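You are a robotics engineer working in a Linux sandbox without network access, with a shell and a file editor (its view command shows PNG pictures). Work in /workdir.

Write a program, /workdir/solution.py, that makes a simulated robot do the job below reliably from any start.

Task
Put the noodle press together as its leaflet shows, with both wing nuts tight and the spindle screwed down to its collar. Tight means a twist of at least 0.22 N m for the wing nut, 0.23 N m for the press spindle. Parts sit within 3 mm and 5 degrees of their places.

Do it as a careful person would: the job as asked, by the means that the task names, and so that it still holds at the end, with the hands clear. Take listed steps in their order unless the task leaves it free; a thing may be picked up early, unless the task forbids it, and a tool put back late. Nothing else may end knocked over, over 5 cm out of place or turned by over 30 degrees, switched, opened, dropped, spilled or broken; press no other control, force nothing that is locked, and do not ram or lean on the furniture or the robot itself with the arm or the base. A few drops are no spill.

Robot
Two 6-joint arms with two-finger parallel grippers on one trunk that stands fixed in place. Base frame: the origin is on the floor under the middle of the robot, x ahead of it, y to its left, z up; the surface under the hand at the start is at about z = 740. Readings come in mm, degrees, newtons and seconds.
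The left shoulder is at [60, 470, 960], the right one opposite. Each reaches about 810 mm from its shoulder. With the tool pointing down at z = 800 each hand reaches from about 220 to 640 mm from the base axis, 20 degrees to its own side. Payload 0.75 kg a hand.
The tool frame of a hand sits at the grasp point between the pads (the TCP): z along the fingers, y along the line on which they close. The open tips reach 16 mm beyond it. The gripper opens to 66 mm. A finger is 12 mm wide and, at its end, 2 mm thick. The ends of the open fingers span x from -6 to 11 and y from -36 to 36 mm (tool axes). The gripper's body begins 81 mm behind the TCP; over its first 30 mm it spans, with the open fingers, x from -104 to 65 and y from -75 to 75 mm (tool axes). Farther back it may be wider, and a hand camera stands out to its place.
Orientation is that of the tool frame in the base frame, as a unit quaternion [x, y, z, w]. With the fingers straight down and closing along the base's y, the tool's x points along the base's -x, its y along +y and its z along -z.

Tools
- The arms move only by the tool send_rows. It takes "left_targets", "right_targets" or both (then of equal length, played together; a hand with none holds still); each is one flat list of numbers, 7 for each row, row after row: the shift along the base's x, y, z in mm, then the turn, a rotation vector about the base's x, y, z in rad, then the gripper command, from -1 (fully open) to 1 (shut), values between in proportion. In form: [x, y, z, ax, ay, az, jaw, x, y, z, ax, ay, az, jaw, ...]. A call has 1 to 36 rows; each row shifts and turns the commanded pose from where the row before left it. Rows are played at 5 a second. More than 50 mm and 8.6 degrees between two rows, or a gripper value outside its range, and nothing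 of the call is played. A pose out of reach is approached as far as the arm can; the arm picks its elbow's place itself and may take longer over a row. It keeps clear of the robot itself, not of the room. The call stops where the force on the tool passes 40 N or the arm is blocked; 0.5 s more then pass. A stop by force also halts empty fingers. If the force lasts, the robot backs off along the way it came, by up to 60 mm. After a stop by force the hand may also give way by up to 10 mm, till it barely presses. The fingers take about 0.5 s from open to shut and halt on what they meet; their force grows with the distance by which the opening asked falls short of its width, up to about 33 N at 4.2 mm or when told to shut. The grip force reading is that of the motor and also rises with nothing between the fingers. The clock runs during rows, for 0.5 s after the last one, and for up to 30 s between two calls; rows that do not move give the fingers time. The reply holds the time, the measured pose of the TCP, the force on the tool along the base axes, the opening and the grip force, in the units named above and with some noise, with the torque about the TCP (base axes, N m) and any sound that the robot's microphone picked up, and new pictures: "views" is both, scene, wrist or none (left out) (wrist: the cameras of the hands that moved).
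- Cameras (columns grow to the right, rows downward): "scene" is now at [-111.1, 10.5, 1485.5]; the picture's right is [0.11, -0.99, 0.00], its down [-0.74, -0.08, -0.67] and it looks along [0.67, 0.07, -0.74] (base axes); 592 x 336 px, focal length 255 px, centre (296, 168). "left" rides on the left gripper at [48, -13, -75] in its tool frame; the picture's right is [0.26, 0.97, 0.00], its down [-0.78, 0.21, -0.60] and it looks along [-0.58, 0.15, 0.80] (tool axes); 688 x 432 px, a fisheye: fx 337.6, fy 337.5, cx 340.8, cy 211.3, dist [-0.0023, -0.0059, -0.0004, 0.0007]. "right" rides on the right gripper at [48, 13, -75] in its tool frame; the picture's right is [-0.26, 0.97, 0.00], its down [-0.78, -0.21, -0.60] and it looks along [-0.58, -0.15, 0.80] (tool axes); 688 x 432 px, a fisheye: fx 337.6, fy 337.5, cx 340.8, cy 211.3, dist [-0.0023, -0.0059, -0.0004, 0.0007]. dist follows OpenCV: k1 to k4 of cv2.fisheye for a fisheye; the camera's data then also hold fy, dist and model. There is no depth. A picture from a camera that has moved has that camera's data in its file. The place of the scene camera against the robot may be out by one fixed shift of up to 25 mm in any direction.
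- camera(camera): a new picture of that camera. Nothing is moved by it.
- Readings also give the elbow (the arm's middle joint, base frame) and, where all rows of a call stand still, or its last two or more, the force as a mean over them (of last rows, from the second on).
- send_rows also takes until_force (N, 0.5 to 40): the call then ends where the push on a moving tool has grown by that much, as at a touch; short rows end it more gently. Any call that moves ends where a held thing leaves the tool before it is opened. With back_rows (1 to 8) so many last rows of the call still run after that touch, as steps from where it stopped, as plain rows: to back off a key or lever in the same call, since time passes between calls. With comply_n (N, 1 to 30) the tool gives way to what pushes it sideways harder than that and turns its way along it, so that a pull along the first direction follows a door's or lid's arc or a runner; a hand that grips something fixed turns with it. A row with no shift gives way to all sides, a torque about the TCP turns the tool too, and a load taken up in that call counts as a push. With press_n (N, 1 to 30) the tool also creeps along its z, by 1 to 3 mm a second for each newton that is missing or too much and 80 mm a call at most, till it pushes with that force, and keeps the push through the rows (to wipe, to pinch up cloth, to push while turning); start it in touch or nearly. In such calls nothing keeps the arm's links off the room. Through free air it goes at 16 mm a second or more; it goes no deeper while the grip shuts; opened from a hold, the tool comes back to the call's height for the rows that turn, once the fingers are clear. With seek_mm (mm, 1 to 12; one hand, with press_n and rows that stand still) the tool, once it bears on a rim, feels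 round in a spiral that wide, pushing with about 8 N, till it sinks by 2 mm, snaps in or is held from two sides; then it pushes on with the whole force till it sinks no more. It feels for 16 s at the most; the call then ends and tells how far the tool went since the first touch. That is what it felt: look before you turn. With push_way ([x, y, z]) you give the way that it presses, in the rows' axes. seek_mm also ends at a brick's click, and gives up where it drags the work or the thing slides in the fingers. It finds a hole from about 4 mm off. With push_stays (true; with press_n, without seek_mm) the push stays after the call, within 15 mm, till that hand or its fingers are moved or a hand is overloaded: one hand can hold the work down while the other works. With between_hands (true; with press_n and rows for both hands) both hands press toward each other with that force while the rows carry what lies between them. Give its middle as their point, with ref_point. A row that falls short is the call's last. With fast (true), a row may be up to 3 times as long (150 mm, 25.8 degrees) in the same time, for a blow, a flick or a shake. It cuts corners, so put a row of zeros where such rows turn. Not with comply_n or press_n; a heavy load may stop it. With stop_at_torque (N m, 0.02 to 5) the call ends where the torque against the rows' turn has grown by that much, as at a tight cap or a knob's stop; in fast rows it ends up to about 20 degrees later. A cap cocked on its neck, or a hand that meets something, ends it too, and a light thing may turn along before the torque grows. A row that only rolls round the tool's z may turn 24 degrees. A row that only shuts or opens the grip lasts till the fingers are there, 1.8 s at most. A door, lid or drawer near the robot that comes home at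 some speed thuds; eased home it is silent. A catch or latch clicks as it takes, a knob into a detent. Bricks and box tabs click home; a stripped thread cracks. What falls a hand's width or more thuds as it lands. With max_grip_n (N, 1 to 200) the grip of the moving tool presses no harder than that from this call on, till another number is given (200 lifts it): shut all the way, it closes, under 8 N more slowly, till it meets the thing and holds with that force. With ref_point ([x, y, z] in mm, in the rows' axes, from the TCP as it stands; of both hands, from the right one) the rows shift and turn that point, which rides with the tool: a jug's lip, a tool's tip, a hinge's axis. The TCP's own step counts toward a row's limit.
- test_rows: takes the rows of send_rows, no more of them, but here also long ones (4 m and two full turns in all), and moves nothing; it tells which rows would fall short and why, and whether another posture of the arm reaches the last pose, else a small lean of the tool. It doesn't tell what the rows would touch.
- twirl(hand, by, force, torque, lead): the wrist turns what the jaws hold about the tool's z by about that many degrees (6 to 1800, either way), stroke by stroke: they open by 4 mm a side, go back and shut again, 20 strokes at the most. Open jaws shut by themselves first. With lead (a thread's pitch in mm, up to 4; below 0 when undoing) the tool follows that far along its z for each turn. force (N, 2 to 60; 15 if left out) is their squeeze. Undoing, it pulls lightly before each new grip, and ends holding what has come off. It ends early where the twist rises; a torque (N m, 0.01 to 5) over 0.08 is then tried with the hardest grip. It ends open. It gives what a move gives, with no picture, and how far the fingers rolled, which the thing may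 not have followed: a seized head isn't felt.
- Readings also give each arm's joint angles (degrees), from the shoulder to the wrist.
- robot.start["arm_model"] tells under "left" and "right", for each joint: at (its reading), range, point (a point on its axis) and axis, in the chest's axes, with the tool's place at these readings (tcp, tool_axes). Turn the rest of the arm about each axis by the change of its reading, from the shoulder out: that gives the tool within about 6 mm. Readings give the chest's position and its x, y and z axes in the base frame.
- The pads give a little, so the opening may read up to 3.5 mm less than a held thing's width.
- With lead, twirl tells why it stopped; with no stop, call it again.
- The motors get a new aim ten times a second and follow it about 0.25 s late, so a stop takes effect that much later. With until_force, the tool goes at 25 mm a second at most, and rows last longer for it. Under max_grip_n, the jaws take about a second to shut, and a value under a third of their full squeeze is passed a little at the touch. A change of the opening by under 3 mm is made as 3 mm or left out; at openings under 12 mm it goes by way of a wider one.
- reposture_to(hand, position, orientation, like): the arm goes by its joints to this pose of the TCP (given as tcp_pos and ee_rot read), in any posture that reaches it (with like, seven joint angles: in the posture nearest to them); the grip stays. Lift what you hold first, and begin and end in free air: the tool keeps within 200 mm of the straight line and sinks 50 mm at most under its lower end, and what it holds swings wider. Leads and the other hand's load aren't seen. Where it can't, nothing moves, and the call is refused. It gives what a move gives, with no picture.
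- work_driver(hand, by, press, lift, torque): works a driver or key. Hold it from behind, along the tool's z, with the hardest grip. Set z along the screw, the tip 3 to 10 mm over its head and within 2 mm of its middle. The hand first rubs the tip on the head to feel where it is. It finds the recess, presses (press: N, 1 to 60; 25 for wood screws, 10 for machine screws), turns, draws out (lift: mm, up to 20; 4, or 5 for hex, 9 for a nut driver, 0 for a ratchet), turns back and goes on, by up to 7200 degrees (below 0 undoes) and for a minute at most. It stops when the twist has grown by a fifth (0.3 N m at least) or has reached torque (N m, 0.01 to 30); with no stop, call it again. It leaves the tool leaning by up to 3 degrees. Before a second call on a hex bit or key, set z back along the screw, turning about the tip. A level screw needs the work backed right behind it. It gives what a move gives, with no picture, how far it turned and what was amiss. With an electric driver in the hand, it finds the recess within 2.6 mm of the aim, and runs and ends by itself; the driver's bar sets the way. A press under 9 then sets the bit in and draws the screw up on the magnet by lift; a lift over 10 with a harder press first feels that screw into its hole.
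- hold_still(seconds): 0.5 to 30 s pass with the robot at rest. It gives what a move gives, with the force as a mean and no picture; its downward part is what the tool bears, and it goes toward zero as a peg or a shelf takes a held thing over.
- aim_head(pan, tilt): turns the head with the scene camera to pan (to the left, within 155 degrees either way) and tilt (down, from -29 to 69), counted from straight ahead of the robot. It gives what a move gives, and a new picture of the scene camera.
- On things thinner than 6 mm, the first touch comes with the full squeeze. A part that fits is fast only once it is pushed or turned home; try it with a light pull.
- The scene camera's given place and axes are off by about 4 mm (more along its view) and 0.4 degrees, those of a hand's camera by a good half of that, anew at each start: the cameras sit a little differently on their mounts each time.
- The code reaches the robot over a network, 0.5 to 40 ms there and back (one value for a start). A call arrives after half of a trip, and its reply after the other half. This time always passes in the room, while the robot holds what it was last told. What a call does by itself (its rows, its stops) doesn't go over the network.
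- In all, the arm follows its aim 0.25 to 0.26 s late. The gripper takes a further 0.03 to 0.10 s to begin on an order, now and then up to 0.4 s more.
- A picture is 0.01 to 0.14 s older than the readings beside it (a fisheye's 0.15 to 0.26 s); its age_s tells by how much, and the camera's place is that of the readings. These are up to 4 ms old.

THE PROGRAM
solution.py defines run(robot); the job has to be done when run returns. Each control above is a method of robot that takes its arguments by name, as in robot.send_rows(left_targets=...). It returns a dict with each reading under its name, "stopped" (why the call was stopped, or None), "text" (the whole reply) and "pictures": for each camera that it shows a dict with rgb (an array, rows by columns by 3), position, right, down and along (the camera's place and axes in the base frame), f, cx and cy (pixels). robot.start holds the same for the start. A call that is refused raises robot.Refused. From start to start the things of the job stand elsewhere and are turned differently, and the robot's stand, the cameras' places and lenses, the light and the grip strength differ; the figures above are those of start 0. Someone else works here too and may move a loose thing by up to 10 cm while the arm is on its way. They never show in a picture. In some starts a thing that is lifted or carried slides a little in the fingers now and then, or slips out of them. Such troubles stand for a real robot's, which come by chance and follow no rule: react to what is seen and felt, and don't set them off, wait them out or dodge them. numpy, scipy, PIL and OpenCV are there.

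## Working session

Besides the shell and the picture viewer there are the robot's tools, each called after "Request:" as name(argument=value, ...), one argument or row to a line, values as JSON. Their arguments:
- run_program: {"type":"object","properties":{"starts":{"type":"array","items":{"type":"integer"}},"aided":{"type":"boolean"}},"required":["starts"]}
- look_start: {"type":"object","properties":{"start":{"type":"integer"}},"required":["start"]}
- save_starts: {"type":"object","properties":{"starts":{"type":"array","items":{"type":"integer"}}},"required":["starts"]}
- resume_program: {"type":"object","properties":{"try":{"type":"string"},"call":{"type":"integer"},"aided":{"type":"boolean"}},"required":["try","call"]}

Start 0 reads:
clock: 0.0
left_tcp_pos: [381.9, 338.3, 1033.4]
left_ee_rot: [0.001, 1.0, 0.003, -0.01]
left_contact_force: [0.1, -0.3, -0.7]
left_wrist_torque: [-0.02, -0.01, 0.03]
left_gripper_width: 66.1
left_grasp_force: 0.1
left_joint angles: [22.2, -1.2, 0.0, 96.6, 0.1, 85.8, 22.1]
left_elbow: [109.0, 450.1, 1260.9]
right_tcp_pos: [340.0, -92.1, 1008.2]
right_ee_rot: [-0.004, 1.0, -0.01, -0.007]
right_contact_force: [0.2, 0.8, 0.6]
right_wrist_torque: [0.05, 0.01, -0.02]
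right_gripper_width: 66.1
right_grasp_force: 0.1
right_joint angles: [53.5, 23.7, 0.0, 66.8, 0.0, 90.9, 53.0]
right_elbow: [163.9, -328.9, 1210.9]
chest position: [0.2, 0.2, 960.0]
chest axes: [[1.0, 0.0, 0.0], [0.0, 1.0, 0.0], [0.0, 0.0, 1.0]]
head pan, tilt: [6.2, 47.9]
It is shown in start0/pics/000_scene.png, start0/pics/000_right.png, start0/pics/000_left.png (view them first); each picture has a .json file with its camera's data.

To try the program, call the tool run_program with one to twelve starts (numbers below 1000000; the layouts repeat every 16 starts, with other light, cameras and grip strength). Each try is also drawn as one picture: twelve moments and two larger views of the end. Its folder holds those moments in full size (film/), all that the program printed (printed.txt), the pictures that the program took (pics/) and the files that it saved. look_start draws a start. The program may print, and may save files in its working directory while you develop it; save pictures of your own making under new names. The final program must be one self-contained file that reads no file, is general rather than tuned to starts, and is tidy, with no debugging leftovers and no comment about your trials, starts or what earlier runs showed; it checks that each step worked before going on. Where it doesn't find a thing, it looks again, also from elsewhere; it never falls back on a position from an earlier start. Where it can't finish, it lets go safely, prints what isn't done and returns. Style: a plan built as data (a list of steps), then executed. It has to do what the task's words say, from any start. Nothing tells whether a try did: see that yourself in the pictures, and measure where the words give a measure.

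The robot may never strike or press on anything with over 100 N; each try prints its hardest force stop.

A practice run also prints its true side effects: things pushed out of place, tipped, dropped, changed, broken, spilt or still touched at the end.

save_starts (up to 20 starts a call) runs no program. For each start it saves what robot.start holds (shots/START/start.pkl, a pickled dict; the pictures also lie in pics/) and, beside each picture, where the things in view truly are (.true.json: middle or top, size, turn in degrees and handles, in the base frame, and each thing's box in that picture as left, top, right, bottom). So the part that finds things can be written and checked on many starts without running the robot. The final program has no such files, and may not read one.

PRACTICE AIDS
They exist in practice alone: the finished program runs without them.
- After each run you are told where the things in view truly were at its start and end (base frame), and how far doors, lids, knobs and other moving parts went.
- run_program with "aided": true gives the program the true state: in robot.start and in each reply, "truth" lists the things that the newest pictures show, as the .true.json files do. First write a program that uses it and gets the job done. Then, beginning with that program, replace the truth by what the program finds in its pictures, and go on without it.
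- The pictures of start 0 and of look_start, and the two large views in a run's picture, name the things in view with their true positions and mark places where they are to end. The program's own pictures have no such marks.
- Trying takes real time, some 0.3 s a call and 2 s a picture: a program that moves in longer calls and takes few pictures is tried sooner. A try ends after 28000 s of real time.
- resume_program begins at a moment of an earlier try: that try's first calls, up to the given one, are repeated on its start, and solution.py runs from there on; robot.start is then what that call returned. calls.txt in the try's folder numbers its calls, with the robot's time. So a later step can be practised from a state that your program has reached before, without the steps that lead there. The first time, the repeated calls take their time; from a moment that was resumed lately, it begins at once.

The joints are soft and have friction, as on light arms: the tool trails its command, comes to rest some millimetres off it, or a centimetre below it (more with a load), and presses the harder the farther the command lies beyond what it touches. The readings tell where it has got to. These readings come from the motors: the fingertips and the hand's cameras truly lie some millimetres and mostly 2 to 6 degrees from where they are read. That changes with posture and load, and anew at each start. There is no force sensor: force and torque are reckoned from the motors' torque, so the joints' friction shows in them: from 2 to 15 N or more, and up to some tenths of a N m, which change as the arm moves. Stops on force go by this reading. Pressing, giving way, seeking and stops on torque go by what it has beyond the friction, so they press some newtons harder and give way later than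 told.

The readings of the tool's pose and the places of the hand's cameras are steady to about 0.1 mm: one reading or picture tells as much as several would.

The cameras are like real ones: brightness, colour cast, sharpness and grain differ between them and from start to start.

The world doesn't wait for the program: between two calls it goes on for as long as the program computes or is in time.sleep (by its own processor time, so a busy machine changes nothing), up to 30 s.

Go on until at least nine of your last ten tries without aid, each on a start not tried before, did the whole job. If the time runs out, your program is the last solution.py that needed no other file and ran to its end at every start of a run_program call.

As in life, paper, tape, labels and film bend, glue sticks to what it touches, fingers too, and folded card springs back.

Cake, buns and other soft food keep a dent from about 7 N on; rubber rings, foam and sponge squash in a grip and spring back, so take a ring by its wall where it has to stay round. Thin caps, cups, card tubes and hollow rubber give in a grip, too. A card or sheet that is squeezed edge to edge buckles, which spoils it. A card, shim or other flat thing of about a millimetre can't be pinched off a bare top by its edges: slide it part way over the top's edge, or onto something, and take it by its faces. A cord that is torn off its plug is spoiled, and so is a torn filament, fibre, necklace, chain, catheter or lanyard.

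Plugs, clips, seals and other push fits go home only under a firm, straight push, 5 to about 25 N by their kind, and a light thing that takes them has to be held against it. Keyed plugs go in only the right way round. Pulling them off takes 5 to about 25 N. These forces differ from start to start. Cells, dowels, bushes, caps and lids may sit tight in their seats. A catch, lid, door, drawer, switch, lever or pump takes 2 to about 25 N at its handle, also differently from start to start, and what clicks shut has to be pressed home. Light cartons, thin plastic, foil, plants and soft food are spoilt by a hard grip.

```bash
cd /workdir; ls -laR . | head -50; cat start0/pics/*.json; nproc; free -g; python3 -c "import cv2, scipy, numpy; print(cv2.__version__, scipy.__version__, numpy.__version__)"
```

```text
.:
total 16
drwxr-xr-x  4 agent agent 4096 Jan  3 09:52 .
drwxr-xr-x 22 root  root  4096 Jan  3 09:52 ..
drwxr-xr-x  2 agent agent 4096 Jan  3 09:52 pics
drwxr-xr-x  3 agent agent 4096 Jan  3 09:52 start0

./pics:
total 8
drwxr-xr-x 2 agent agent 4096 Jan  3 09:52 .
drwxr-xr-x 4 agent agent 4096 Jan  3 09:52 ..

./start0:
total 12
drwxr-xr-x 3 agent agent 4096 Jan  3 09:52 .
drwxr-xr-x 4 agent agent 4096 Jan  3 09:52 ..
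drwxr-xr-x 2 agent agent 4096 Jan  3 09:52 pics

./start0/pics:
total 1236
drwxr-xr-x 2 agent agent   4096 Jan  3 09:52 .
drwxr-xr-x 3 agent agent   4096 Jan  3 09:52 ..
-rw-r--r-- 1 agent agent    274 Jan  1  1970 000_left.json
-rw-r--r-- 1 agent agent 443677 Jan  1  1970 000_left.png
-rw-r--r-- 1 agent agent    275 Jan  1  1970 000_right.json
-rw-r--r-- 1 agent agent 462352 Jan  1  1970 000_right.png
-rw-r--r-- 1 agent agent    196 Jan  1  1970 000_scene.json
-rw-r--r-- 1 agent agent 335088 Jan  1  1970 000_scene.png
{"position": [336.0, 325.1, 1108.9], "right": [-0.2538, 0.9672, 0.0125], "down": [0.7885, 0.1993, 0.5818], "along": [0.5603, 0.1575, -0.8132], "f": 337.6, "cx": 340.8, "cy": 211.3, "fy": 337.5, "dist": [-0.0023, -0.0059, -0.0004, 0.0007], "model": "fisheye", "age_s": 0.195}{"position": [292.2, -78.1, 1084.7], "right": [0.2499, 0.968, -0.0235], "down": [0.7868, -0.1888, 0.5877], "along": [0.5644, -0.1653, -0.8088], "f": 337.6, "cx": 340.8, "cy": 211.3, "fy": 337.5, "dist": [-0.0023, -0.0059, -0.0004, 0.0007], "model": "fisheye", "age_s": 0.206}{"position": [-111.1, 10.5, 1485.5], "right": [0.1088, -0.9941, 0.0], "down": [-0.7374, -0.0807, -0.6706], "along": [0.6666, 0.0729, -0.7418], "f": 254.7, "cx": 296.0, "cy": 168.0, "age_s": 0.024}2
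               total        used        free      shared  buff/cache   available
Mem:               3           0           3           0           0           3
Swap:              0           0           0
4.12.0 1.16.1 2.3.5
```

View /workdir/start0/pics/000_scene.png

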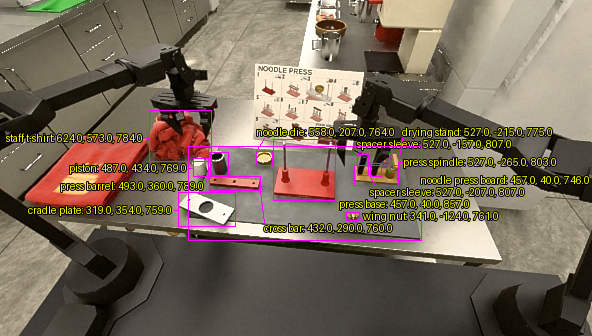

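View /workdir/start0/pics/000_right.png

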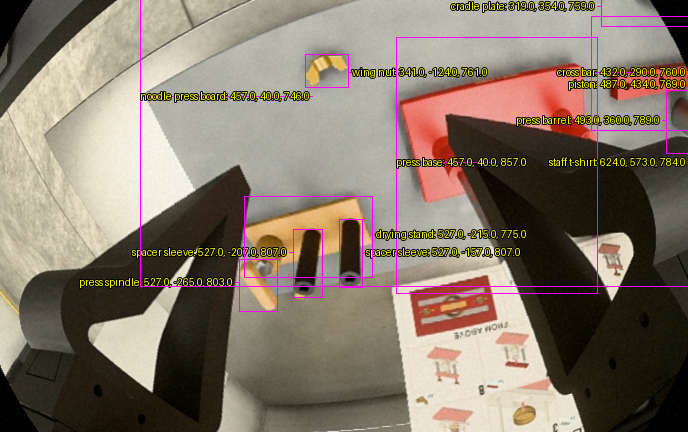

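View /workdir/start0/pics/000_left.png

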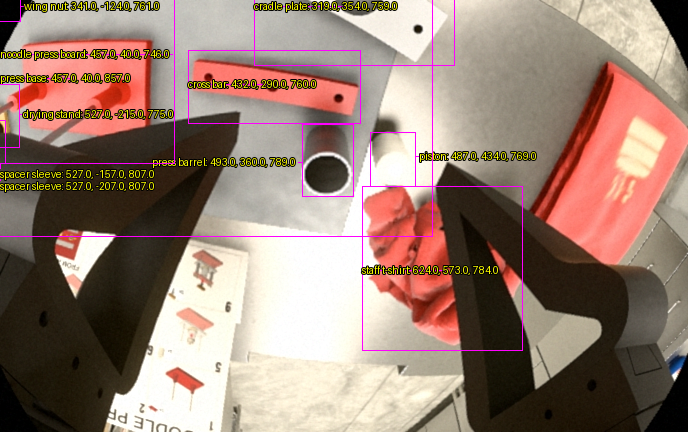

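Request:
save_starts(
  starts=[0,1,2,3,4,5,6,7,8,9,10,11,12,13,14,15],
)

```text
shots/0: start.pkl, pics/000_scene.true.json, pics/000_right.true.json, pics/000_left.true.json
shots/1: start.pkl, pics/000_scene.true.json, pics/000_right.true.json, pics/000_left.true.json
shots/2: start.pkl, pics/000_scene.true.json, pics/000_right.true.json, pics/000_left.true.json
shots/3: start.pkl, pics/000_scene.true.json, pics/000_right.true.json, pics/000_left.true.json
shots/4: start.pkl, pics/000_scene.true.json, pics/000_right.true.json, pics/000_left.true.json
shots/5: start.pkl, pics/000_scene.true.json, pics/000_right.true.json, pics/000_left.true.json
shots/6: start.pkl, pics/000_scene.true.json, pics/000_right.true.json, pics/000_left.true.json
shots/7: start.pkl, pics/000_scene.true.json, pics/000_right.true.json, pics/000_left.true.json
shots/8: start.pkl, pics/000_scene.true.json, pics/000_right.true.json, pics/000_left.true.json
shots/9: start.pkl, pics/000_scene.true.json, pics/000_right.true.json, pics/000_left.true.json
shots/10: start.pkl, pics/000_scene.true.json, pics/000_right.true.json, pics/000_left.true.json
shots/11: start.pkl, pics/000_scene.true.json, pics/000_right.true.json, pics/000_left.true.json
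shots/12: start.pkl, pics/000_scene.true.json, pics/000_right.true.json, pics/000_left.true.json
shots/13: start.pkl, pics/000_scene.true.json, pics/000_right.true.json, pics/000_left.true.json
shots/14: start.pkl, pics/000_scene.true.json, pics/000_right.true.json, pics/000_left.true.json
shots/15: start.pkl, pics/000_scene.true.json, pics/000_right.true.json, pics/000_left.true.json
```

Request:
look_start(
  start=1,
)

```text
clock: 0.0
left_tcp_pos: [327.7, 443.1, 1032.7]
left_ee_rot: [0.0, 1.0, 0.001, -0.009]
left_contact_force: [-0.1, 0.1, 0.9]
left_wrist_torque: [-0.03, 0.02, -0.02]
left_gripper_width: 66.0
left_grasp_force: 0.1
left_joint angles: [5.7, -16.0, 0.0, 112.2, 0.0, 84.9, 5.7]
left_elbow: [35.0, 473.0, 1265.0]
right_tcp_pos: [285.8, 17.2, 970.8]
right_ee_rot: [-0.004, 1.0, -0.012, -0.005]
right_contact_force: [-0.1, 0.3, -0.7]
right_wrist_torque: [0.02, 0.02, 0.0]
right_gripper_width: 66.0
right_grasp_force: 0.1
right_joint angles: [65.1, 41.5, 0.0, 43.7, 0.0, 96.3, 64.6]
right_elbow: [161.8, -248.8, 1144.9]
chest position: [-0.0, 0.0, 960.0]
chest axes: [[1.0, 0.0, 0.0], [0.0, 1.0, 0.0], [0.0, 0.0, 1.0]]
head pan, tilt: [16.3, 47.2]
pictures: runs/002_start1/pics/000_scene.png, runs/002_start1/pics/000_right.png, runs/002_start1/pics/000_left.png
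```

```bash
cd /workdir; ls -R shots/0; python3 -c "
import json
d=json.load(open('shots/0/pics/000_scene.true.json'))
print(json.dumps(d)[:6000])
import pickle
s=pickle.load(open('shots/0/start.pkl','rb'))
for k,v in s.items():
    if k=='pictures':
        for c,p in v.items(): print(c,{a:(b if a!='rgb' else b.shape) for a,b in p.items()})
    else: print(k,':',v)
"
```

```text
shots/0:
pics
start.pkl

shots/0/pics:
000_left.json
000_left.png
000_left.true.json
000_right.json
000_right.png
000_right.true.json
000_scene.json
000_scene.png
000_scene.true.json
{"time_s": 0.0, "things": [{"name": "cradle plate", "centre": [319.0, 354.0, 759.0], "size": [176.0, 62.0, 14.0], "yaw": -107.0, "tilt": 0, "foot_top_z": [752.0, 766.0], "box": [178, 192, 235, 226]}, {"name": "noodle die", "centre": [558.0, 207.0, 764.0], "size": [58.0, 58.0, 24.0], "yaw": 111.0, "tilt": 0, "foot_top_z": [752.0, 776.0], "box": [256, 151, 272, 165]}, {"name": "press barrel", "centre": [493.0, 360.0, 789.0], "size": [49.0, 49.0, 75.0], "yaw": -16.0, "tilt": 0, "foot_top_z": [752.0, 827.0], "box": [210, 152, 228, 175]}, {"name": "piston", "centre": [487.0, 434.0, 769.0], "size": [41.0, 41.0, 58.0], "yaw": 5.0, "tilt": 0, "foot_top_z": [740.0, 798.0], "box": [193, 158, 208, 176]}, {"name": "spacer sleeve", "centre": [527.0, -157.0, 807.0], "size": [21.0, 22.0, 90.0], "yaw": -90.0, "tilt": 0, "foot_top_z": [762.0, 852.0], "box": [357, 154, 368, 175]}, {"name": "spacer sleeve", "centre": [527.0, -207.0, 807.0], "size": [21.0, 22.0, 90.0], "yaw": -90.0, "tilt": 0, "foot_top_z": [762.0, 852.0], "box": [370, 163, 381, 176]}, {"name": "cross bar", "centre": [432.0, 290.0, 760.0], "size": [176.0, 32.0, 16.0], "yaw": -90.0, "tilt": 0, "foot_top_z": [752.0, 768.0], "box": [209, 176, 260, 190]}, {"name": "wing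 nut", "centre": [341.0, -124.0, 761.0], "size": [40.0, 18.0, 22.0], "yaw": 100.0, "tilt": 90, "foot_top_z": [752.0, 770.0], "box": [346, 212, 359, 220]}, {"name": "press spindle", "centre": [527.0, -265.0, 803.0], "size": [68.0, 22.0, 82.0], "yaw": 0.0, "tilt": 0, "foot_top_z": [762.0, 844.0], "box": [389, 153, 399, 171]}, {"name": "press base", "centre": [457.0, 40.0, 857.0], "size": [210.0, 120.0, 210.0], "yaw": -90.0, "tilt": 0, "foot_top_z": [752.0, 962.0], "box": [273, 139, 335, 200]}, {"name": "noodle press board", "centre": [457.0, 40.0, 746.0], "size": [740.0, 340.0, 12.0], "yaw": -90.0, "tilt": 0, "foot_top_z": [740.0, 752.0], "box": [188, 146, 421, 240]}, {"name": "drying stand", "centre": [527.0, -215.0, 775.0], "size": [150.0, 70.0, 46.0], "yaw": -90.0, "tilt": 0, "foot_top_z": [752.0, 798.0], "box": [354, 165, 398, 185]}, {"name": "staff t-shirt", "centre": [624.0, 573.0, 784.0], "corners": [[708.0, 471.0, 742.0], [688.0, 648.0, 801.0], [533.0, 644.0, 743.0], [560.0, 425.0, 747.0]], "top_z": 884.0, "own_corners": [[530.0, 564.0, 744.0], [634.0, 592.0, 742.0], [543.0, 443.0, 752.0], [554.0, 632.0, 741.0]], "lies_open": 0.12, "neck": [735.0, 540.0, 745.0], "box": [149, 110, 211, 161]}]}
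stopped : None
text : clock: 0.0
left_tcp_pos: [381.9, 338.3, 1033.4]
left_ee_rot: [0.001, 1.0, 0.003, -0.01]
left_contact_force: [0.1, -0.3, -0.7]
left_wrist_torque: [-0.02, -0.01, 0.03]
left_gripper_width: 66.1
left_grasp_force: 0.1
left_joint angles: [22.2, -1.2, 0.0, 96.6, 0.1, 85.8, 22.1]
left_elbow: [109.0, 450.1, 1260.9]
right_tcp_pos: [340.0, -92.1, 1008.2]
right_ee_rot: [-0.004, 1.0, -0.01, -0.007]
right_contact_force: [0.2, 0.8, 0.6]
right_wrist_torque: [0.05, 0.01, -0.02]
right_gripper_width: 66.1
right_grasp_force: 0.1
right_joint angles: [53.5, 23.7, 0.0, 66.8, 0.0, 90.9, 53.0]
right_elbow: [163.9, -328.9, 1210.9]
chest position: [0.2, 0.2, 960.0]
chest axes: [[1.0, 0.0, 0.0], [0.0, 1.0, 0.0], [0.0, 0.0, 1.0]]
head pan, tilt: [6.2, 47.9]
clock : 0.0
left_tcp_pos : [381.9, 338.3, 1033.4]
left_ee_rot : [0.001, 1.0, 0.003, -0.01]
left_contact_force : [0.1, -0.3, -0.7]
left_wrist_torque : [-0.02, -0.01, 0.03]
left_gripper_width : 66.1
left_grasp_force : 0.1
left_joint angles : [22.2, -1.2, 0.0, 96.6, 0.1, 85.8, 22.1]
left_elbow : [109.0, 450.1, 1260.9]
right_tcp_pos : [340.0, -92.1, 1008.2]
right_ee_rot : [-0.004, 1.0, -0.01, -0.007]
right_contact_force : [0.2, 0.8, 0.6]
right_wrist_torque : [0.05, 0.01, -0.02]
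right_gripper_width : 66.1
right_grasp_force : 0.1
right_joint angles : [53.5, 23.7, 0.0, 66.8, 0.0, 90.9, 53.0]
right_elbow : [163.9, -328.9, 1210.9]
chest position : [0.2, 0.2, 960.0]
chest axes : [[1.0, 0.0, 0.0], [0.0, 1.0, 0.0], [0.0, 0.0, 1.0]]
head pan, tilt : [6.2, 47.9]
scene {'position': array([-111.1,   10.5, 1485.5]), 'right': array([ 0.1088, -0.9941,  0.    ]), 'down': array([-0.7374, -0.0807, -0.6706]), 'along': array([ 0.6666,  0.0729, -0.7418]), 'f': 254.7, 'cx': 296.0, 'cy': 168.0, 'age_s': 0.024, 'rgb': (336, 592, 3)}
right {'position': array([ 292.2,  -78.1, 1084.7]), 'right': array([ 0.2499,  0.968 , -0.0235]), 'down': array([ 0.7868, -0.1888,  0.5877]), 'along': array([ 0.5644, -0.1653, -0.8088]), 'f': 337.6, 'cx': 340.8, 'cy': 211.3, 'fy': 337.5, 'dist': array([-0.0023, -0.0059, -0.0004,  0.0007]), 'model': 'fisheye', 'age_s': 0.206, 'rgb': (432, 688, 3)}
left {'position': array([ 336. ,  325.1, 1108.9]), 'right': array([-0.2538,  0.9672,  0.0125]), 'down': array([0.7885, 0.1993, 0.5818]), 'along': array([ 0.5603,  0.1575, -0.8132]), 'f': 337.6, 'cx': 340.8, 'cy': 211.3, 'fy': 337.5, 'dist': array([-0.0023, -0.0059, -0.0004,  0.0007]), 'model': 'fisheye', 'age_s': 0.195, 'rgb': (432, 688, 3)}
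arm_model : {'left': {'at': [22.23, -1.21, 0.0, 96.55, 0.06, 85.84, 22.06], 'range': [[-175.0, 175.0], [-104.0, 70.0], [0.0, 0.0], [2.0, 178.0], [-175.0, 175.0], [-105.0, 126.0], [-175.0, 175.0]], 'point': [[60.0, 470.0, -48.1], [60.0, 470.0, 0.0], [60.0, 470.0, 0.0], [109.3, 449.9, 301.2], [293.6, 374.5, 282.5], [385.8, 336.9, 273.2], [383.7, 337.6, 168.5]], 'axis': [[0.0, 0.0, -1.0], [0.3783, 0.9257, 0.0], [0.0, 0.0, 0.0], [0.3783, 0.9257, 0.0], [-0.9217, 0.3766, 0.0932], [0.3782, 0.9257, -0.0011], [0.0196, -0.0068, 0.9998]], 'slides': [False, False, False, False, False, False, False], 'tcp': [381.9, 338.2, 73.5], 'tool_axes': [[-0.9998, 0.0019, 0.0188], [0.0021, 1.0, 0.0068], [-0.0188, 0.0068, -0.9998]]}, 'right': {'at': [53.46, 23.74, 0.0, 66.78, 0.0, 90.94, 53.04], 'range': [[-175.0, 175.0], [-104.0, 70.0], [0.0, 0.0], [2.0, 178.0], [-175.0, 175.0], [-105.0, 126.0], [-175.0, 175.0]], 'point': [[60.0, -470.0, -48.0], [60.0, -470.0, 0.0], [60.0, -470.0, 0.0], [164.4, -329.2, 250.7], [283.4, -168.5, 248.8], [343.0, -88.2, 247.9], [341.4, -90.3, 143.2]], 'axis': [[0.0, 0.0, 1.0], [-0.8034, 0.5954, 0.0], [0.0, 0.0, 0.0], [-0.8034, 0.5954, 0.0], [0.5954, 0.8034, -0.0091], [-0.8034, 0.5954, 0.0], [-0.0152, -0.0205, -0.9997]], 'slides': [False, False, False, False, False, False, False], 'tcp': [340.0, -92.3, 48.2], 'tool_axes': [[-0.9999, -0.0063, 0.0145], [-0.0066, 0.9998, -0.0204], [-0.0144, -0.0205, -0.9997]]}}
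```

View /workdir/runs/002_start1/pics/000_scene.png

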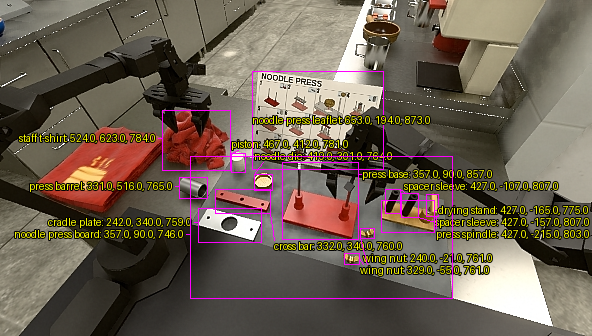

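```bash
cd /workdir; cat > lay.py <<'E'
import json,pickle
for s in range(16):
    seen={}
    for c in ['scene','left','right']:
        for t in json.load(open(f'shots/{s}/pics/000_{c}.true.json'))['things']:
            seen[(t['name'],tuple(t.get('centre',[])))]=t
    st=pickle.load(open(f'shots/{s}/start.pkl','rb'))
    print('--',s,st['left_tcp_pos'],st['right_tcp_pos'],st['head pan, tilt'])
    for k in sorted(seen):
        t=seen[k]
        print('   ',t['name'],[int(x) for x in t.get('centre',[])],[int(x) for x in t.get('size',[])],t.get('yaw'),t.get('tilt'),t.get('foot_top_z'), {a:b for a,b in t.items() if a not in('name','centre','size','yaw','tilt','foot_top_z','box','corners','own_corners','neck','lies_open','top_z')} or '')
E
python3 lay.py | cut -c1-130
python3 -c "
import pickle,cv2,numpy as np
ims=[pickle.load(open(f'shots/{s}/start.pkl','rb'))['pictures']['scene']['rgb'] for s in range(16)]
for k in range(2):
    a=np.vstack([np.hstack(ims[8*k+2*i:8*k+2*i+2]) for i in range(4)])
    cv2.imwrite(f'pics/m{k}.png',a[...,::-1])
"
```

```text
-- 0 [381.9, 338.3, 1033.4] [340.0, -92.1, 1008.2] [6.2, 47.9]
    cradle plate [319, 354, 759] [176, 62, 14] -107.0 0 [752.0, 766.0] 
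    cross bar [432, 290, 760] [176, 32, 16] -90.0 0 [752.0, 768.0] 
    drying stand [527, -215, 775] [150, 70, 46] -90.0 0 [752.0, 798.0] 
    noodle die [558, 207, 764] [58, 58, 24] 111.0 0 [752.0, 776.0] 
    noodle press board [457, 40, 746] [740, 340, 12] -90.0 0 [740.0, 752.0] 
    piston [487, 434, 769] [41, 41, 58] 5.0 0 [740.0, 798.0] 
    press barrel [493, 360, 789] [49, 49, 75] -16.0 0 [752.0, 827.0] 
    press base [457, 40, 857] [210, 120, 210] -90.0 0 [752.0, 962.0] 
    press spindle [527, -265, 803] [68, 22, 82] 0.0 0 [762.0, 844.0] 
    spacer sleeve [527, -207, 807] [21, 22, 90] -90.0 0 [762.0, 852.0] 
    spacer sleeve [527, -157, 807] [21, 22, 90] -90.0 0 [762.0, 852.0] 
    staff t-shirt [624, 573, 784] [] None None None 
    wing nut [341, -124, 761] [40, 18, 22] 100.0 90 [752.0, 770.0] 
-- 1 [327.7, 443.1, 1032.7] [285.8, 17.2, 970.8] [16.3, 47.2]
    cradle plate [242, 340, 759] [176, 62, 14] -90.0 0 [752.0, 766.0] 
    cross bar [332, 340, 760] [176, 32, 16] -90.0 0 [752.0, 768.0] 
    drying stand [427, -165, 775] [150, 70, 46] -90.0 0 [752.0, 798.0] 
    noodle die [419, 301, 764] [58, 58, 24] 91.0 0 [752.0, 776.0] 
    noodle press board [357, 90, 746] [740, 340, 12] -90.0 0 [740.0, 752.0] 
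    noodle press leaflet [653, 194, 873] [420, 193, 265] -88.0 0 [740.0, 1005.0] 
    piston [467, 412, 781] [41, 41, 58] 126.0 0 [752.0, 810.0] 
    press barrel [331, 516, 765] [49, 49, 75] -6.0 90 [734.0, 795.0] 
    press base [357, 90, 857] [210, 120, 210] -90.0 0 [752.0, 962.0] 
    press spindle [427, -215, 803] [68, 22, 82] 0.0 0 [762.0, 844.0] 
    spacer sleeve [427, -157, 807] [21, 22, 90] -90.0 0 [762.0, 852.0] 
    spacer sleeve [427, -107, 807] [21, 22, 90] -90.0 0 [762.0, 852.0] 
    staff t-shirt [524, 623, 784] [] None None None 
    wing nut [240, -21, 761] [40, 18, 22] 90.0 90 [752.0, 770.0] 
    wing nut [329, -55, 761] [40, 18, 22] 121.0 90 [752.0, 770.0] 
-- 2 [429.9, 363.0, 1032.6] [346.4, -58.5, 1029.5] [5.5, 53.6]
    cradle plate [342, 290, 759] [176, 62, 14] -90.0 0 [752.0, 766.0] 
    cross bar [432, 290, 760] [176, 32, 16] -90.0 0 [752.0, 768.0] 
    drying stand [527, -215, 775] [150, 70, 46] -90.0 0 [752.0, 798.0] 
    noodle die [578, 184, 764] [58, 58, 24] 144.0 0 [752.0, 776.0] 
    noodle press board [457, 40, 746] [740, 340, 12] -90.0 0 [740.0, 752.0] 
    piston [512, 365, 781] [41, 41, 58] -90.0 0 [752.0, 810.0] 
    press barrel [572, 295, 789] [49, 49, 75] -90.0 0 [752.0, 827.0] 
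    press base [457, 40, 857] [210, 120, 210] -90.0 0 [752.0, 962.0] 
    press spindle [527, -265, 803] [68, 22, 82] 0.0 0 [762.0, 844.0] 
    spacer sleeve [527, -207, 807] [21, 22, 90] -90.0 0 [762.0, 852.0] 
    spacer sleeve [527, -157, 807] [21, 22, 90] -90.0 0 [762.0, 852.0] 
    staff t-shirt [624, 572, 784] [] None None None 
    wing nut [292, -44, 760] [40, 18, 22] 84.0 90 [745.0, 776.0] 
    wing nut [589, -24, 760] [40, 18, 22] -71.0 90 [745.0, 776.0] 
-- 3 [370.6, 192.5, 1009.8] [336.5, -103.1, 1024.9] [-5.0, 57.6]
    cradle plate [276, 287, 759] [176, 62, 14] -110.0 0 [752.0, 766.0] 
    cross bar [375, 318, 760] [176, 32, 16] 86.0 0 [752.0, 768.0] 
    drying stand [477, -265, 775] [150, 70, 46] -90.0 0 [752.0, 798.0] 
    noodle die [256, -68, 764] [58, 58, 24] 1.0 0 [752.0, 776.0] 
    noodle press board [407, -10, 746] [740, 340, 12] -90.0 0 [740.0, 752.0] 
    noodle press leaflet [722, -21, 873] [420, 193, 265] -91.0 0 [740.0, 1005.0] 
    piston [438, 337, 781] [41, 41, 58] 103.0 0 [752.0, 810.0] 
    press barrel [443, 227, 789] [49, 49, 75] -15.0 0 [752.0, 827.0] 
    press base [407, -10, 857] [210, 120, 210] -90.0 0 [752.0, 962.0] 
    press spindle [477, -315, 803] [68, 22, 82] 0.0 0 [762.0, 844.0] 
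    spacer sleeve [477, -257, 807] [21, 22, 90] -90.0 0 [762.0, 852.0] 
    spacer sleeve [477, -207, 807] [21, 22, 90] -90.0 0 [762.0, 852.0] 
    wing nut [221, 31, 748] [40, 18, 22] -109.0 124 [734.0, 761.0] 
    wing nut [394, -243, 761] [40, 18, 22] -118.0 90 [752.0, 770.0] 
-- 4 [429.9, 300.4, 1044.5] [346.4, -59.7, 995.7] [15.4, 47.5]
    cradle plate [276, 380, 759] [176, 62, 14] -109.0 0 [752.0, 766.0] 
    cross bar [476, 264, 760] [176, 32, 16] 158.0 0 [752.0, 768.0] 
    drying stand [477, -215, 775] [150, 70, 46] -90.0 0 [752.0, 798.0] 
    noodle die [281, 26, 764] [58, 58, 24] -25.0 0 [752.0, 776.0] 
    noodle press board [407, 40, 746] [740, 340, 12] -90.0 0 [740.0, 752.0] 
    noodle press leaflet [709, 22, 873] [420, 193, 265] -95.0 0 [740.0, 1005.0] 
    piston [524, 381, 781] [41, 41, 58] 132.0 0 [752.0, 810.0] 
    press barrel [433, 449, 777] [49, 49, 75] -57.0 0 [740.0, 815.0] 
    press base [407, 40, 857] [210, 120, 210] -90.0 0 [752.0, 962.0] 
    press spindle [477, -265, 803] [68, 22, 82] 0.0 0 [762.0, 844.0] 
    spacer sleeve [477, -207, 807] [21, 22, 90] -90.0 0 [762.0, 852.0] 
    spacer sleeve [477, -157, 807] [21, 22, 90] -90.0 0 [762.0, 852.0] 
    staff t-shirt [574, 572, 784] [] None None None 
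    wing nut [258, -283, 761] [40, 18, 22] -121.0 90 [752.0, 770.0] 
    wing nut [389, -183, 761] [40, 18, 22] 15.0 90 [752.0, 770.0] 
-- 5 [277.5, 81.2, 1052.1] [311.5, -166.9, 1079.7] [-7.3, 44.9]
    cradle plate [292, 140, 759] [176, 62, 14] -90.0 0 [752.0, 766.0] 
    cross bar [362, 159, 760] [176, 32, 16] -95.0 0 [752.0, 768.0] 
    drying stand [477, -365, 775] [150, 70, 46] -90.0 0 [752.0, 798.0] 
    noodle die [467, 70, 764] [58, 58, 24] -90.0 0 [752.0, 776.0] 
    noodle press board [407, -110, 746] [740, 340, 12] -90.0 0 [740.0, 752.0] 
    piston [430, 303, 769] [41, 41, 58] -20.0 0 [740.0, 798.0] 
    press barrel [526, 224, 789] [49, 49, 75] 179.0 0 [752.0, 827.0] 
    press base [407, -110, 857] [210, 120, 210] -90.0 0 [752.0, 962.0] 
    press spindle [477, -415, 803] [68, 22, 82] 0.0 0 [762.0, 844.0] 
    spacer sleeve [477, -357, 807] [21, 22, 90] -90.0 0 [762.0, 852.0] 
    spacer sleeve [477, -307, 807] [21, 22, 90] -90.0 0 [762.0, 852.0] 
    wing nut [228, -178, 750] [40, 18, 22] 0.0 90 [734.0, 767.0] 
    wing nut [374, -344, 761] [40, 18, 22] -167.0 90 [752.0, 770.0] 
-- 6 [322.7, 146.0, 1059.7] [415.8, -770.4, 963.3] [-0.4, 52.8]
    cradle plate [392, 190, 759] [176, 62, 14] -90.0 0 [752.0, 766.0] 
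    cross bar [482, 190, 760] [176, 32, 16] -90.0 0 [752.0, 768.0] 
    noodle die [638, 237, 764] [58, 58, 24] 146.0 0 [752.0, 776.0] 
    noodle press board [507, -60, 746] [740, 340, 12] -90.0 0 [740.0, 752.0] 
    piston [562, 265, 781] [41, 41, 58] -90.0 0 [752.0, 810.0] 
    press barrel [524, 344, 777] [49, 49, 75] 110.0 0 [740.0, 815.0] 
    press base [507, -60, 857] [210, 120, 210] -90.0 0 [752.0, 962.0] 
    press spindle [577, -365, 803] [68, 22, 82] 0.0 0 [762.0, 844.0] 
    spacer sleeve [577, -307, 807] [21, 22, 90] -90.0 0 [762.0, 852.0] 
    spacer sleeve [577, -257, 807] [21, 22, 90] -90.0 0 [762.0, 852.0] 
    wing nut [648, -251, 761] [40, 18, 22] 172.0 90 [752.0, 770.0] 
-- 7 [357.5, 216.0, 995.9] [417.9, -764.0, 993.1] [-10.5, 41.1]
    cradle plate [392, 240, 759] [176, 62, 14] -90.0 0 [752.0, 766.0] 
    cross bar [477, 216, 760] [176, 32, 16] 82.0 0 [752.0, 768.0] 
    noodle die [584, 144, 764] [58, 58, 24] 167.0 0 [752.0, 776.0] 
    noodle press board [507, -10, 746] [740, 340, 12] -90.0 0 [740.0, 752.0] 
    piston [548, 274, 781] [41, 41, 58] -177.0 0 [752.0, 810.0] 
    press barrel [617, 234, 789] [49, 49, 75] -153.0 0 [752.0, 827.0] 
    press base [507, -10, 857] [210, 120, 210] -90.0 0 [752.0, 962.0] 
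    press spindle [577, -315, 803] [68, 22, 82] 0.0 0 [762.0, 844.0] 
    spacer sleeve [577, -257, 807] [21, 22, 90] -90.0 0 [762.0, 852.0] 
    spacer sleeve [577, -207, 807] [21, 22, 90] -90.0 0 [762.0, 852.0] 
    wing nut [478, -284, 761] [40, 18, 22] 25.0 90 [752.0, 770.0] 
    wing nut [666, -108, 761] [40, 18, 22] 85.0 90 [752.0, 770.0] 
-- 8 [393.9, 136.8, 972.3] [371.5, -189.2, 1010.8] [0.9, 62.7]
    cradle plate [292, 140, 759] [176, 62, 14] -90.0 0 [752.0, 766.0] 
    cross bar [382, 140, 760] [176, 32, 16] -90.0 0 [752.0, 768.0] 
    drying stand [477, -365, 775] [150, 70, 46] -90.0 0 [752.0, 798.0] 
    noodle die [537, 38, 764] [58, 58, 24] -10.0 0 [752.0, 776.0] 
    noodle press board [407, -110, 746] [740, 340, 12] -90.0 0 [740.0, 752.0] 
    noodle press leaflet [707, -94, 873] [420, 193, 265] -90.0 0 [740.0, 1005.0] 
    piston [477, 240, 781] [41, 41, 58] -105.0 0 [752.0, 810.0] 
    press barrel [484, 134, 789] [49, 49, 75] 24.0 0 [752.0, 827.0] 
    press base [407, -110, 857] [210, 120, 210] -90.0 0 [752.0, 962.0] 
    press spindle [477, -415, 803] [68, 22, 82] 0.0 0 [762.0, 844.0] 
    spacer sleeve [477, -357, 807] [21, 22, 90] -90.0 0 [762.0, 852.0] 
    spacer sleeve [477, -307, 807] [21, 22, 90] -90.0 0 [762.0, 852.0] 
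    staff t-shirt [574, 422, 784] [] None None None 
    wing nut [412, -310, 761] [40, 18, 22] -55.0 90 [752.0, 770.0] 
    wing nut [504, -188, 761] [40, 18, 22] -52.0 90 [752.0, 770.0] 
-- 9 [260.4, 128.1, 1089.2] [325.9, -135.3, 993.9] [9.9, 56.4]
    cradle plate [342, 190, 759] [176, 62, 14] -90.0 0 [752.0, 766.0] 
    cross bar [432, 190, 760] [176, 32, 16] -90.0 0 [752.0, 768.0] 
    drying stand [527, -315, 775] [150, 70, 46] -90.0 0 [752.0, 798.0] 
    noodle die [572, -161, 764] [58, 58, 24] -166.0 0 [752.0, 776.0] 
    noodle press board [457, -60, 746] [740, 340, 12] -90.0 0 [740.0, 752.0] 
    piston [495, 200, 781] [41, 41, 58] 9.0 0 [752.0, 810.0] 
    press barrel [572, 195, 789] [49, 49, 75] -90.0 0 [752.0, 827.0] 
    press base [457, -60, 857] [210, 120, 210] -90.0 0 [752.0, 962.0] 
    press spindle [527, -365, 803] [68, 22, 82] 0.0 0 [762.0, 844.0] 
    spacer sleeve [527, -307, 807] [21, 22, 90] -90.0 0 [762.0, 852.0] 
    spacer sleeve [527, -257, 807] [21, 22, 90] -90.0 0 [762.0, 852.0] 
    wing nut [298, 60, 761] [40, 18, 22] -7.0 90 [752.0, 770.0] 
    wing nut [363, -236, 761] [40, 18, 22] 85.0 90 [752.0, 770.0] 
-- 10 [264.1, 118.9, 1067.0] [329.2, -713.2, 1050.5] [5.0, 52.3]
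    cradle plate [390, 265, 759] [176, 62, 14] -91.0 0 [752.0, 766.0] 
    cross bar [482, 190, 760] [176, 32, 16] -90.0 0 [752.0, 768.0] 
    noodle die [633, 8, 764] [58, 58, 24] 62.0 0 [752.0, 776.0] 
    noodle press board [507, -60, 746] [740, 340, 12] -90.0 0 [740.0, 752.0] 
    piston [507, 336, 769] [41, 41, 58] 10.0 0 [740.0, 798.0] 
    press barrel [622, 195, 789] [49, 49, 75] -90.0 0 [752.0, 827.0] 
    press base [507, -60, 857] [210, 120, 210] -90.0 0 [752.0, 962.0] 
    press spindle [577, -365, 803] [68, 22, 82] 0.0 0 [762.0, 844.0] 
    spacer sleeve [577, -307, 807] [21, 22, 90] -90.0 0 [762.0, 852.0] 
    spacer sleeve [577, -257, 807] [21, 22, 90] -90.0 0 [762.0, 852.0] 
    wing nut [374, -289, 761] [40, 18, 22] 121.0 90 [752.0, 770.0] 
    wing nut [419, -137, 761] [40, 18, 22] -76.0 90 [752.0, 770.0] 
-- 11 [395.9, 348.7, 1074.8] [350.6, -4.7, 970.7] [0.9, 60.6]
    cradle plate [323, 373, 759] [176, 62, 14] 95.0 0 [752.0, 766.0] 
    cross bar [432, 340, 760] [176, 32, 16] -90.0 0 [752.0, 768.0] 
    drying stand [527, -165, 775] [150, 70, 46] -90.0 0 [752.0, 798.0] 
    noodle die [304, 92, 764] [58, 58, 24] -161.0 0 [752.0, 776.0] 
    noodle press board [457, 90, 746] [740, 340, 12] -90.0 0 [740.0, 752.0] 
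    noodle press leaflet [757, 39, 873] [420, 193, 265] -86.0 0 [740.0, 1005.0] 
    piston [397, 515, 760] [41, 41, 58] -176.0 91 [734.0, 786.0] 
    press barrel [568, 408, 789] [49, 49, 75] -42.0 0 [752.0, 827.0] 
    press base [457, 90, 857] [210, 120, 210] -90.0 0 [752.0, 962.0] 
    press spindle [527, -215, 803] [68, 22, 82] 0.0 0 [762.0, 844.0] 
    spacer sleeve [527, -157, 807] [21, 22, 90] -90.0 0 [762.0, 852.0] 
    spacer sleeve [527, -107, 807] [21, 22, 90] -90.0 0 [762.0, 852.0] 
    wing nut [281, -47, 750] [40, 18, 22] 60.0 79 [732.0, 768.0] 
    wing nut [427, -45, 761] [40, 18, 22] 176.0 90 [752.0, 770.0] 
-- 12 [335.2, 249.8, 1092.9] [344.8, -68.8, 1032.5] [6.5, 54.0]
    cradle plate [292, 240, 759] [176, 62, 14] -90.0 0 [752.0, 766.0] 
    cross bar [477, 291, 760] [176, 32, 16] -1.0 0 [752.0, 768.0] 
    drying stand [477, -265, 775] [150, 70, 46] -90.0 0 [752.0, 798.0] 
    noodle die [539, 111, 764] [58, 58, 24] -5.0 0 [752.0, 776.0] 
    noodle press board [407, -10, 746] [740, 340, 12] -90.0 0 [740.0, 752.0] 
    noodle press leaflet [732, -23, 873] [420, 193, 265] -87.0 0 [740.0, 1005.0] 
    piston [437, 424, 760] [41, 41, 58] -4.0 90 [733.0, 788.0] 
    press barrel [452, 218, 789] [49, 49, 75] 53.0 0 [752.0, 827.0] 
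    press base [407, -10, 857] [210, 120, 210] -90.0 0 [752.0, 962.0] 
    press spindle [477, -315, 803] [68, 22, 82] 0.0 0 [762.0, 844.0] 
    spacer sleeve [477, -257, 807] [21, 22, 90] -90.0 0 [762.0, 852.0] 
    spacer sleeve [477, -207, 807] [21, 22, 90] -90.0 0 [762.0, 852.0] 
    wing nut [313, -94, 761] [40, 18, 22] -64.0 90 [752.0, 770.0] 
    wing nut [364, -188, 761] [40, 18, 22] -166.0 90 [752.0, 770.0] 
-- 13 [318.8, 334.0, 1010.6] [391.6, -615.2, 965.4] [-4.1, 57.1]
    cradle plate [392, 340, 759] [176, 62, 14] -90.0 0 [752.0, 766.0] 
    cross bar [482, 340, 760] [176, 32, 16] -90.0 0 [752.0, 768.0] 
    noodle die [617, 261, 764] [58, 58, 24] -11.0 0 [752.0, 776.0] 
    noodle press board [507, 90, 746] [740, 340, 12] -90.0 0 [740.0, 752.0] 
    piston [509, 497, 769] [41, 41, 58] 48.0 0 [740.0, 798.0] 
    press barrel [583, 398, 789] [49, 49, 75] 29.0 0 [752.0, 827.0] 
    press base [507, 90, 857] [210, 120, 210] -90.0 0 [752.0, 962.0] 
    press spindle [577, -215, 803] [68, 22, 82] 0.0 0 [762.0, 844.0] 
    spacer sleeve [577, -157, 807] [21, 22, 90] -90.0 0 [762.0, 852.0] 
    spacer sleeve [577, -107, 807] [21, 22, 90] -90.0 0 [762.0, 852.0] 
    wing nut [348, -55, 761] [40, 18, 22] -55.0 90 [752.0, 770.0] 
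-- 14 [344.6, 236.5, 1068.0] [346.3, -57.6, 971.4] [16.9, 41.9]
    cradle plate [385, 322, 759] [176, 62, 14] -85.0 0 [752.0, 766.0] 
    cross bar [554, 266, 760] [176, 32, 16] 81.0 0 [752.0, 768.0] 
    drying stand [577, -265, 775] [150, 70, 46] -90.0 0 [752.0, 798.0] 
    noodle die [326, 77, 760] [58, 58, 24] -17.0 25 [734.0, 786.0] 
    noodle press board [507, -10, 746] [740, 340, 12] -90.0 0 [740.0, 752.0] 
    piston [622, 334, 781] [41, 41, 58] 162.0 0 [752.0, 810.0] 
    press barrel [531, 398, 777] [49, 49, 75] -179.0 0 [740.0, 815.0] 
    press base [507, -10, 857] [210, 120, 210] -90.0 0 [752.0, 962.0] 
    press spindle [577, -315, 803] [68, 22, 82] 0.0 0 [762.0, 844.0] 
    spacer sleeve [577, -257, 807] [21, 22, 90] -90.0 0 [762.0, 852.0] 
    spacer sleeve [577, -207, 807] [21, 22, 90] -90.0 0 [762.0, 852.0] 
    wing nut [399, -45, 761] [40, 18, 22] -86.0 90 [752.0, 770.0] 
    wing nut [460, -389, 750] [40, 18, 22] 97.0 88 [733.0, 767.0] 
-- 15 [344.5, 314.1, 1007.7] [350.4, -7.0, 970.9] [3.6, 55.2]
    cradle plate [292, 339, 759] [176, 62, 14] -99.0 0 [752.0, 766.0] 
    cross bar [382, 290, 760] [176, 32, 16] -90.0 0 [752.0, 768.0] 
    drying stand [477, -215, 775] [150, 70, 46] -90.0 0 [752.0, 798.0] 
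    noodle die [241, 171, 764] [58, 58, 24] -30.0 0 [752.0, 776.0] 
    noodle press board [407, 40, 746] [740, 340, 12] -90.0 0 [740.0, 752.0] 
    noodle press leaflet [730, 10, 873] [420, 193, 265] -101.0 0 [740.0, 1005.0] 
    piston [472, 369, 781] [41, 41, 58] -135.0 0 [752.0, 810.0] 
    press barrel [491, 299, 789] [49, 49, 75] -90.0 0 [752.0, 827.0] 
    press base [407, 40, 857] [210, 120, 210] -90.0 0 [752.0, 962.0] 
    press spindle [477, -265, 803] [68, 22, 82] 0.0 0 [762.0, 844.0] 
    spacer sleeve [477, -207, 807] [21, 22, 90] -90.0 0 [762.0, 852.0] 
    spacer sleeve [477, -157, 807] [21, 22, 90] -90.0 0 [762.0, 852.0] 
    staff t-shirt [574, 572, 784] [] None None None 
    wing nut [224, -36, 749] [40, 18, 22] 63.0 86 [733.0, 766.0] 
    wing nut [282, 85, 761] [40, 18, 22] 101.0 90 [752.0, 770.0] 
```

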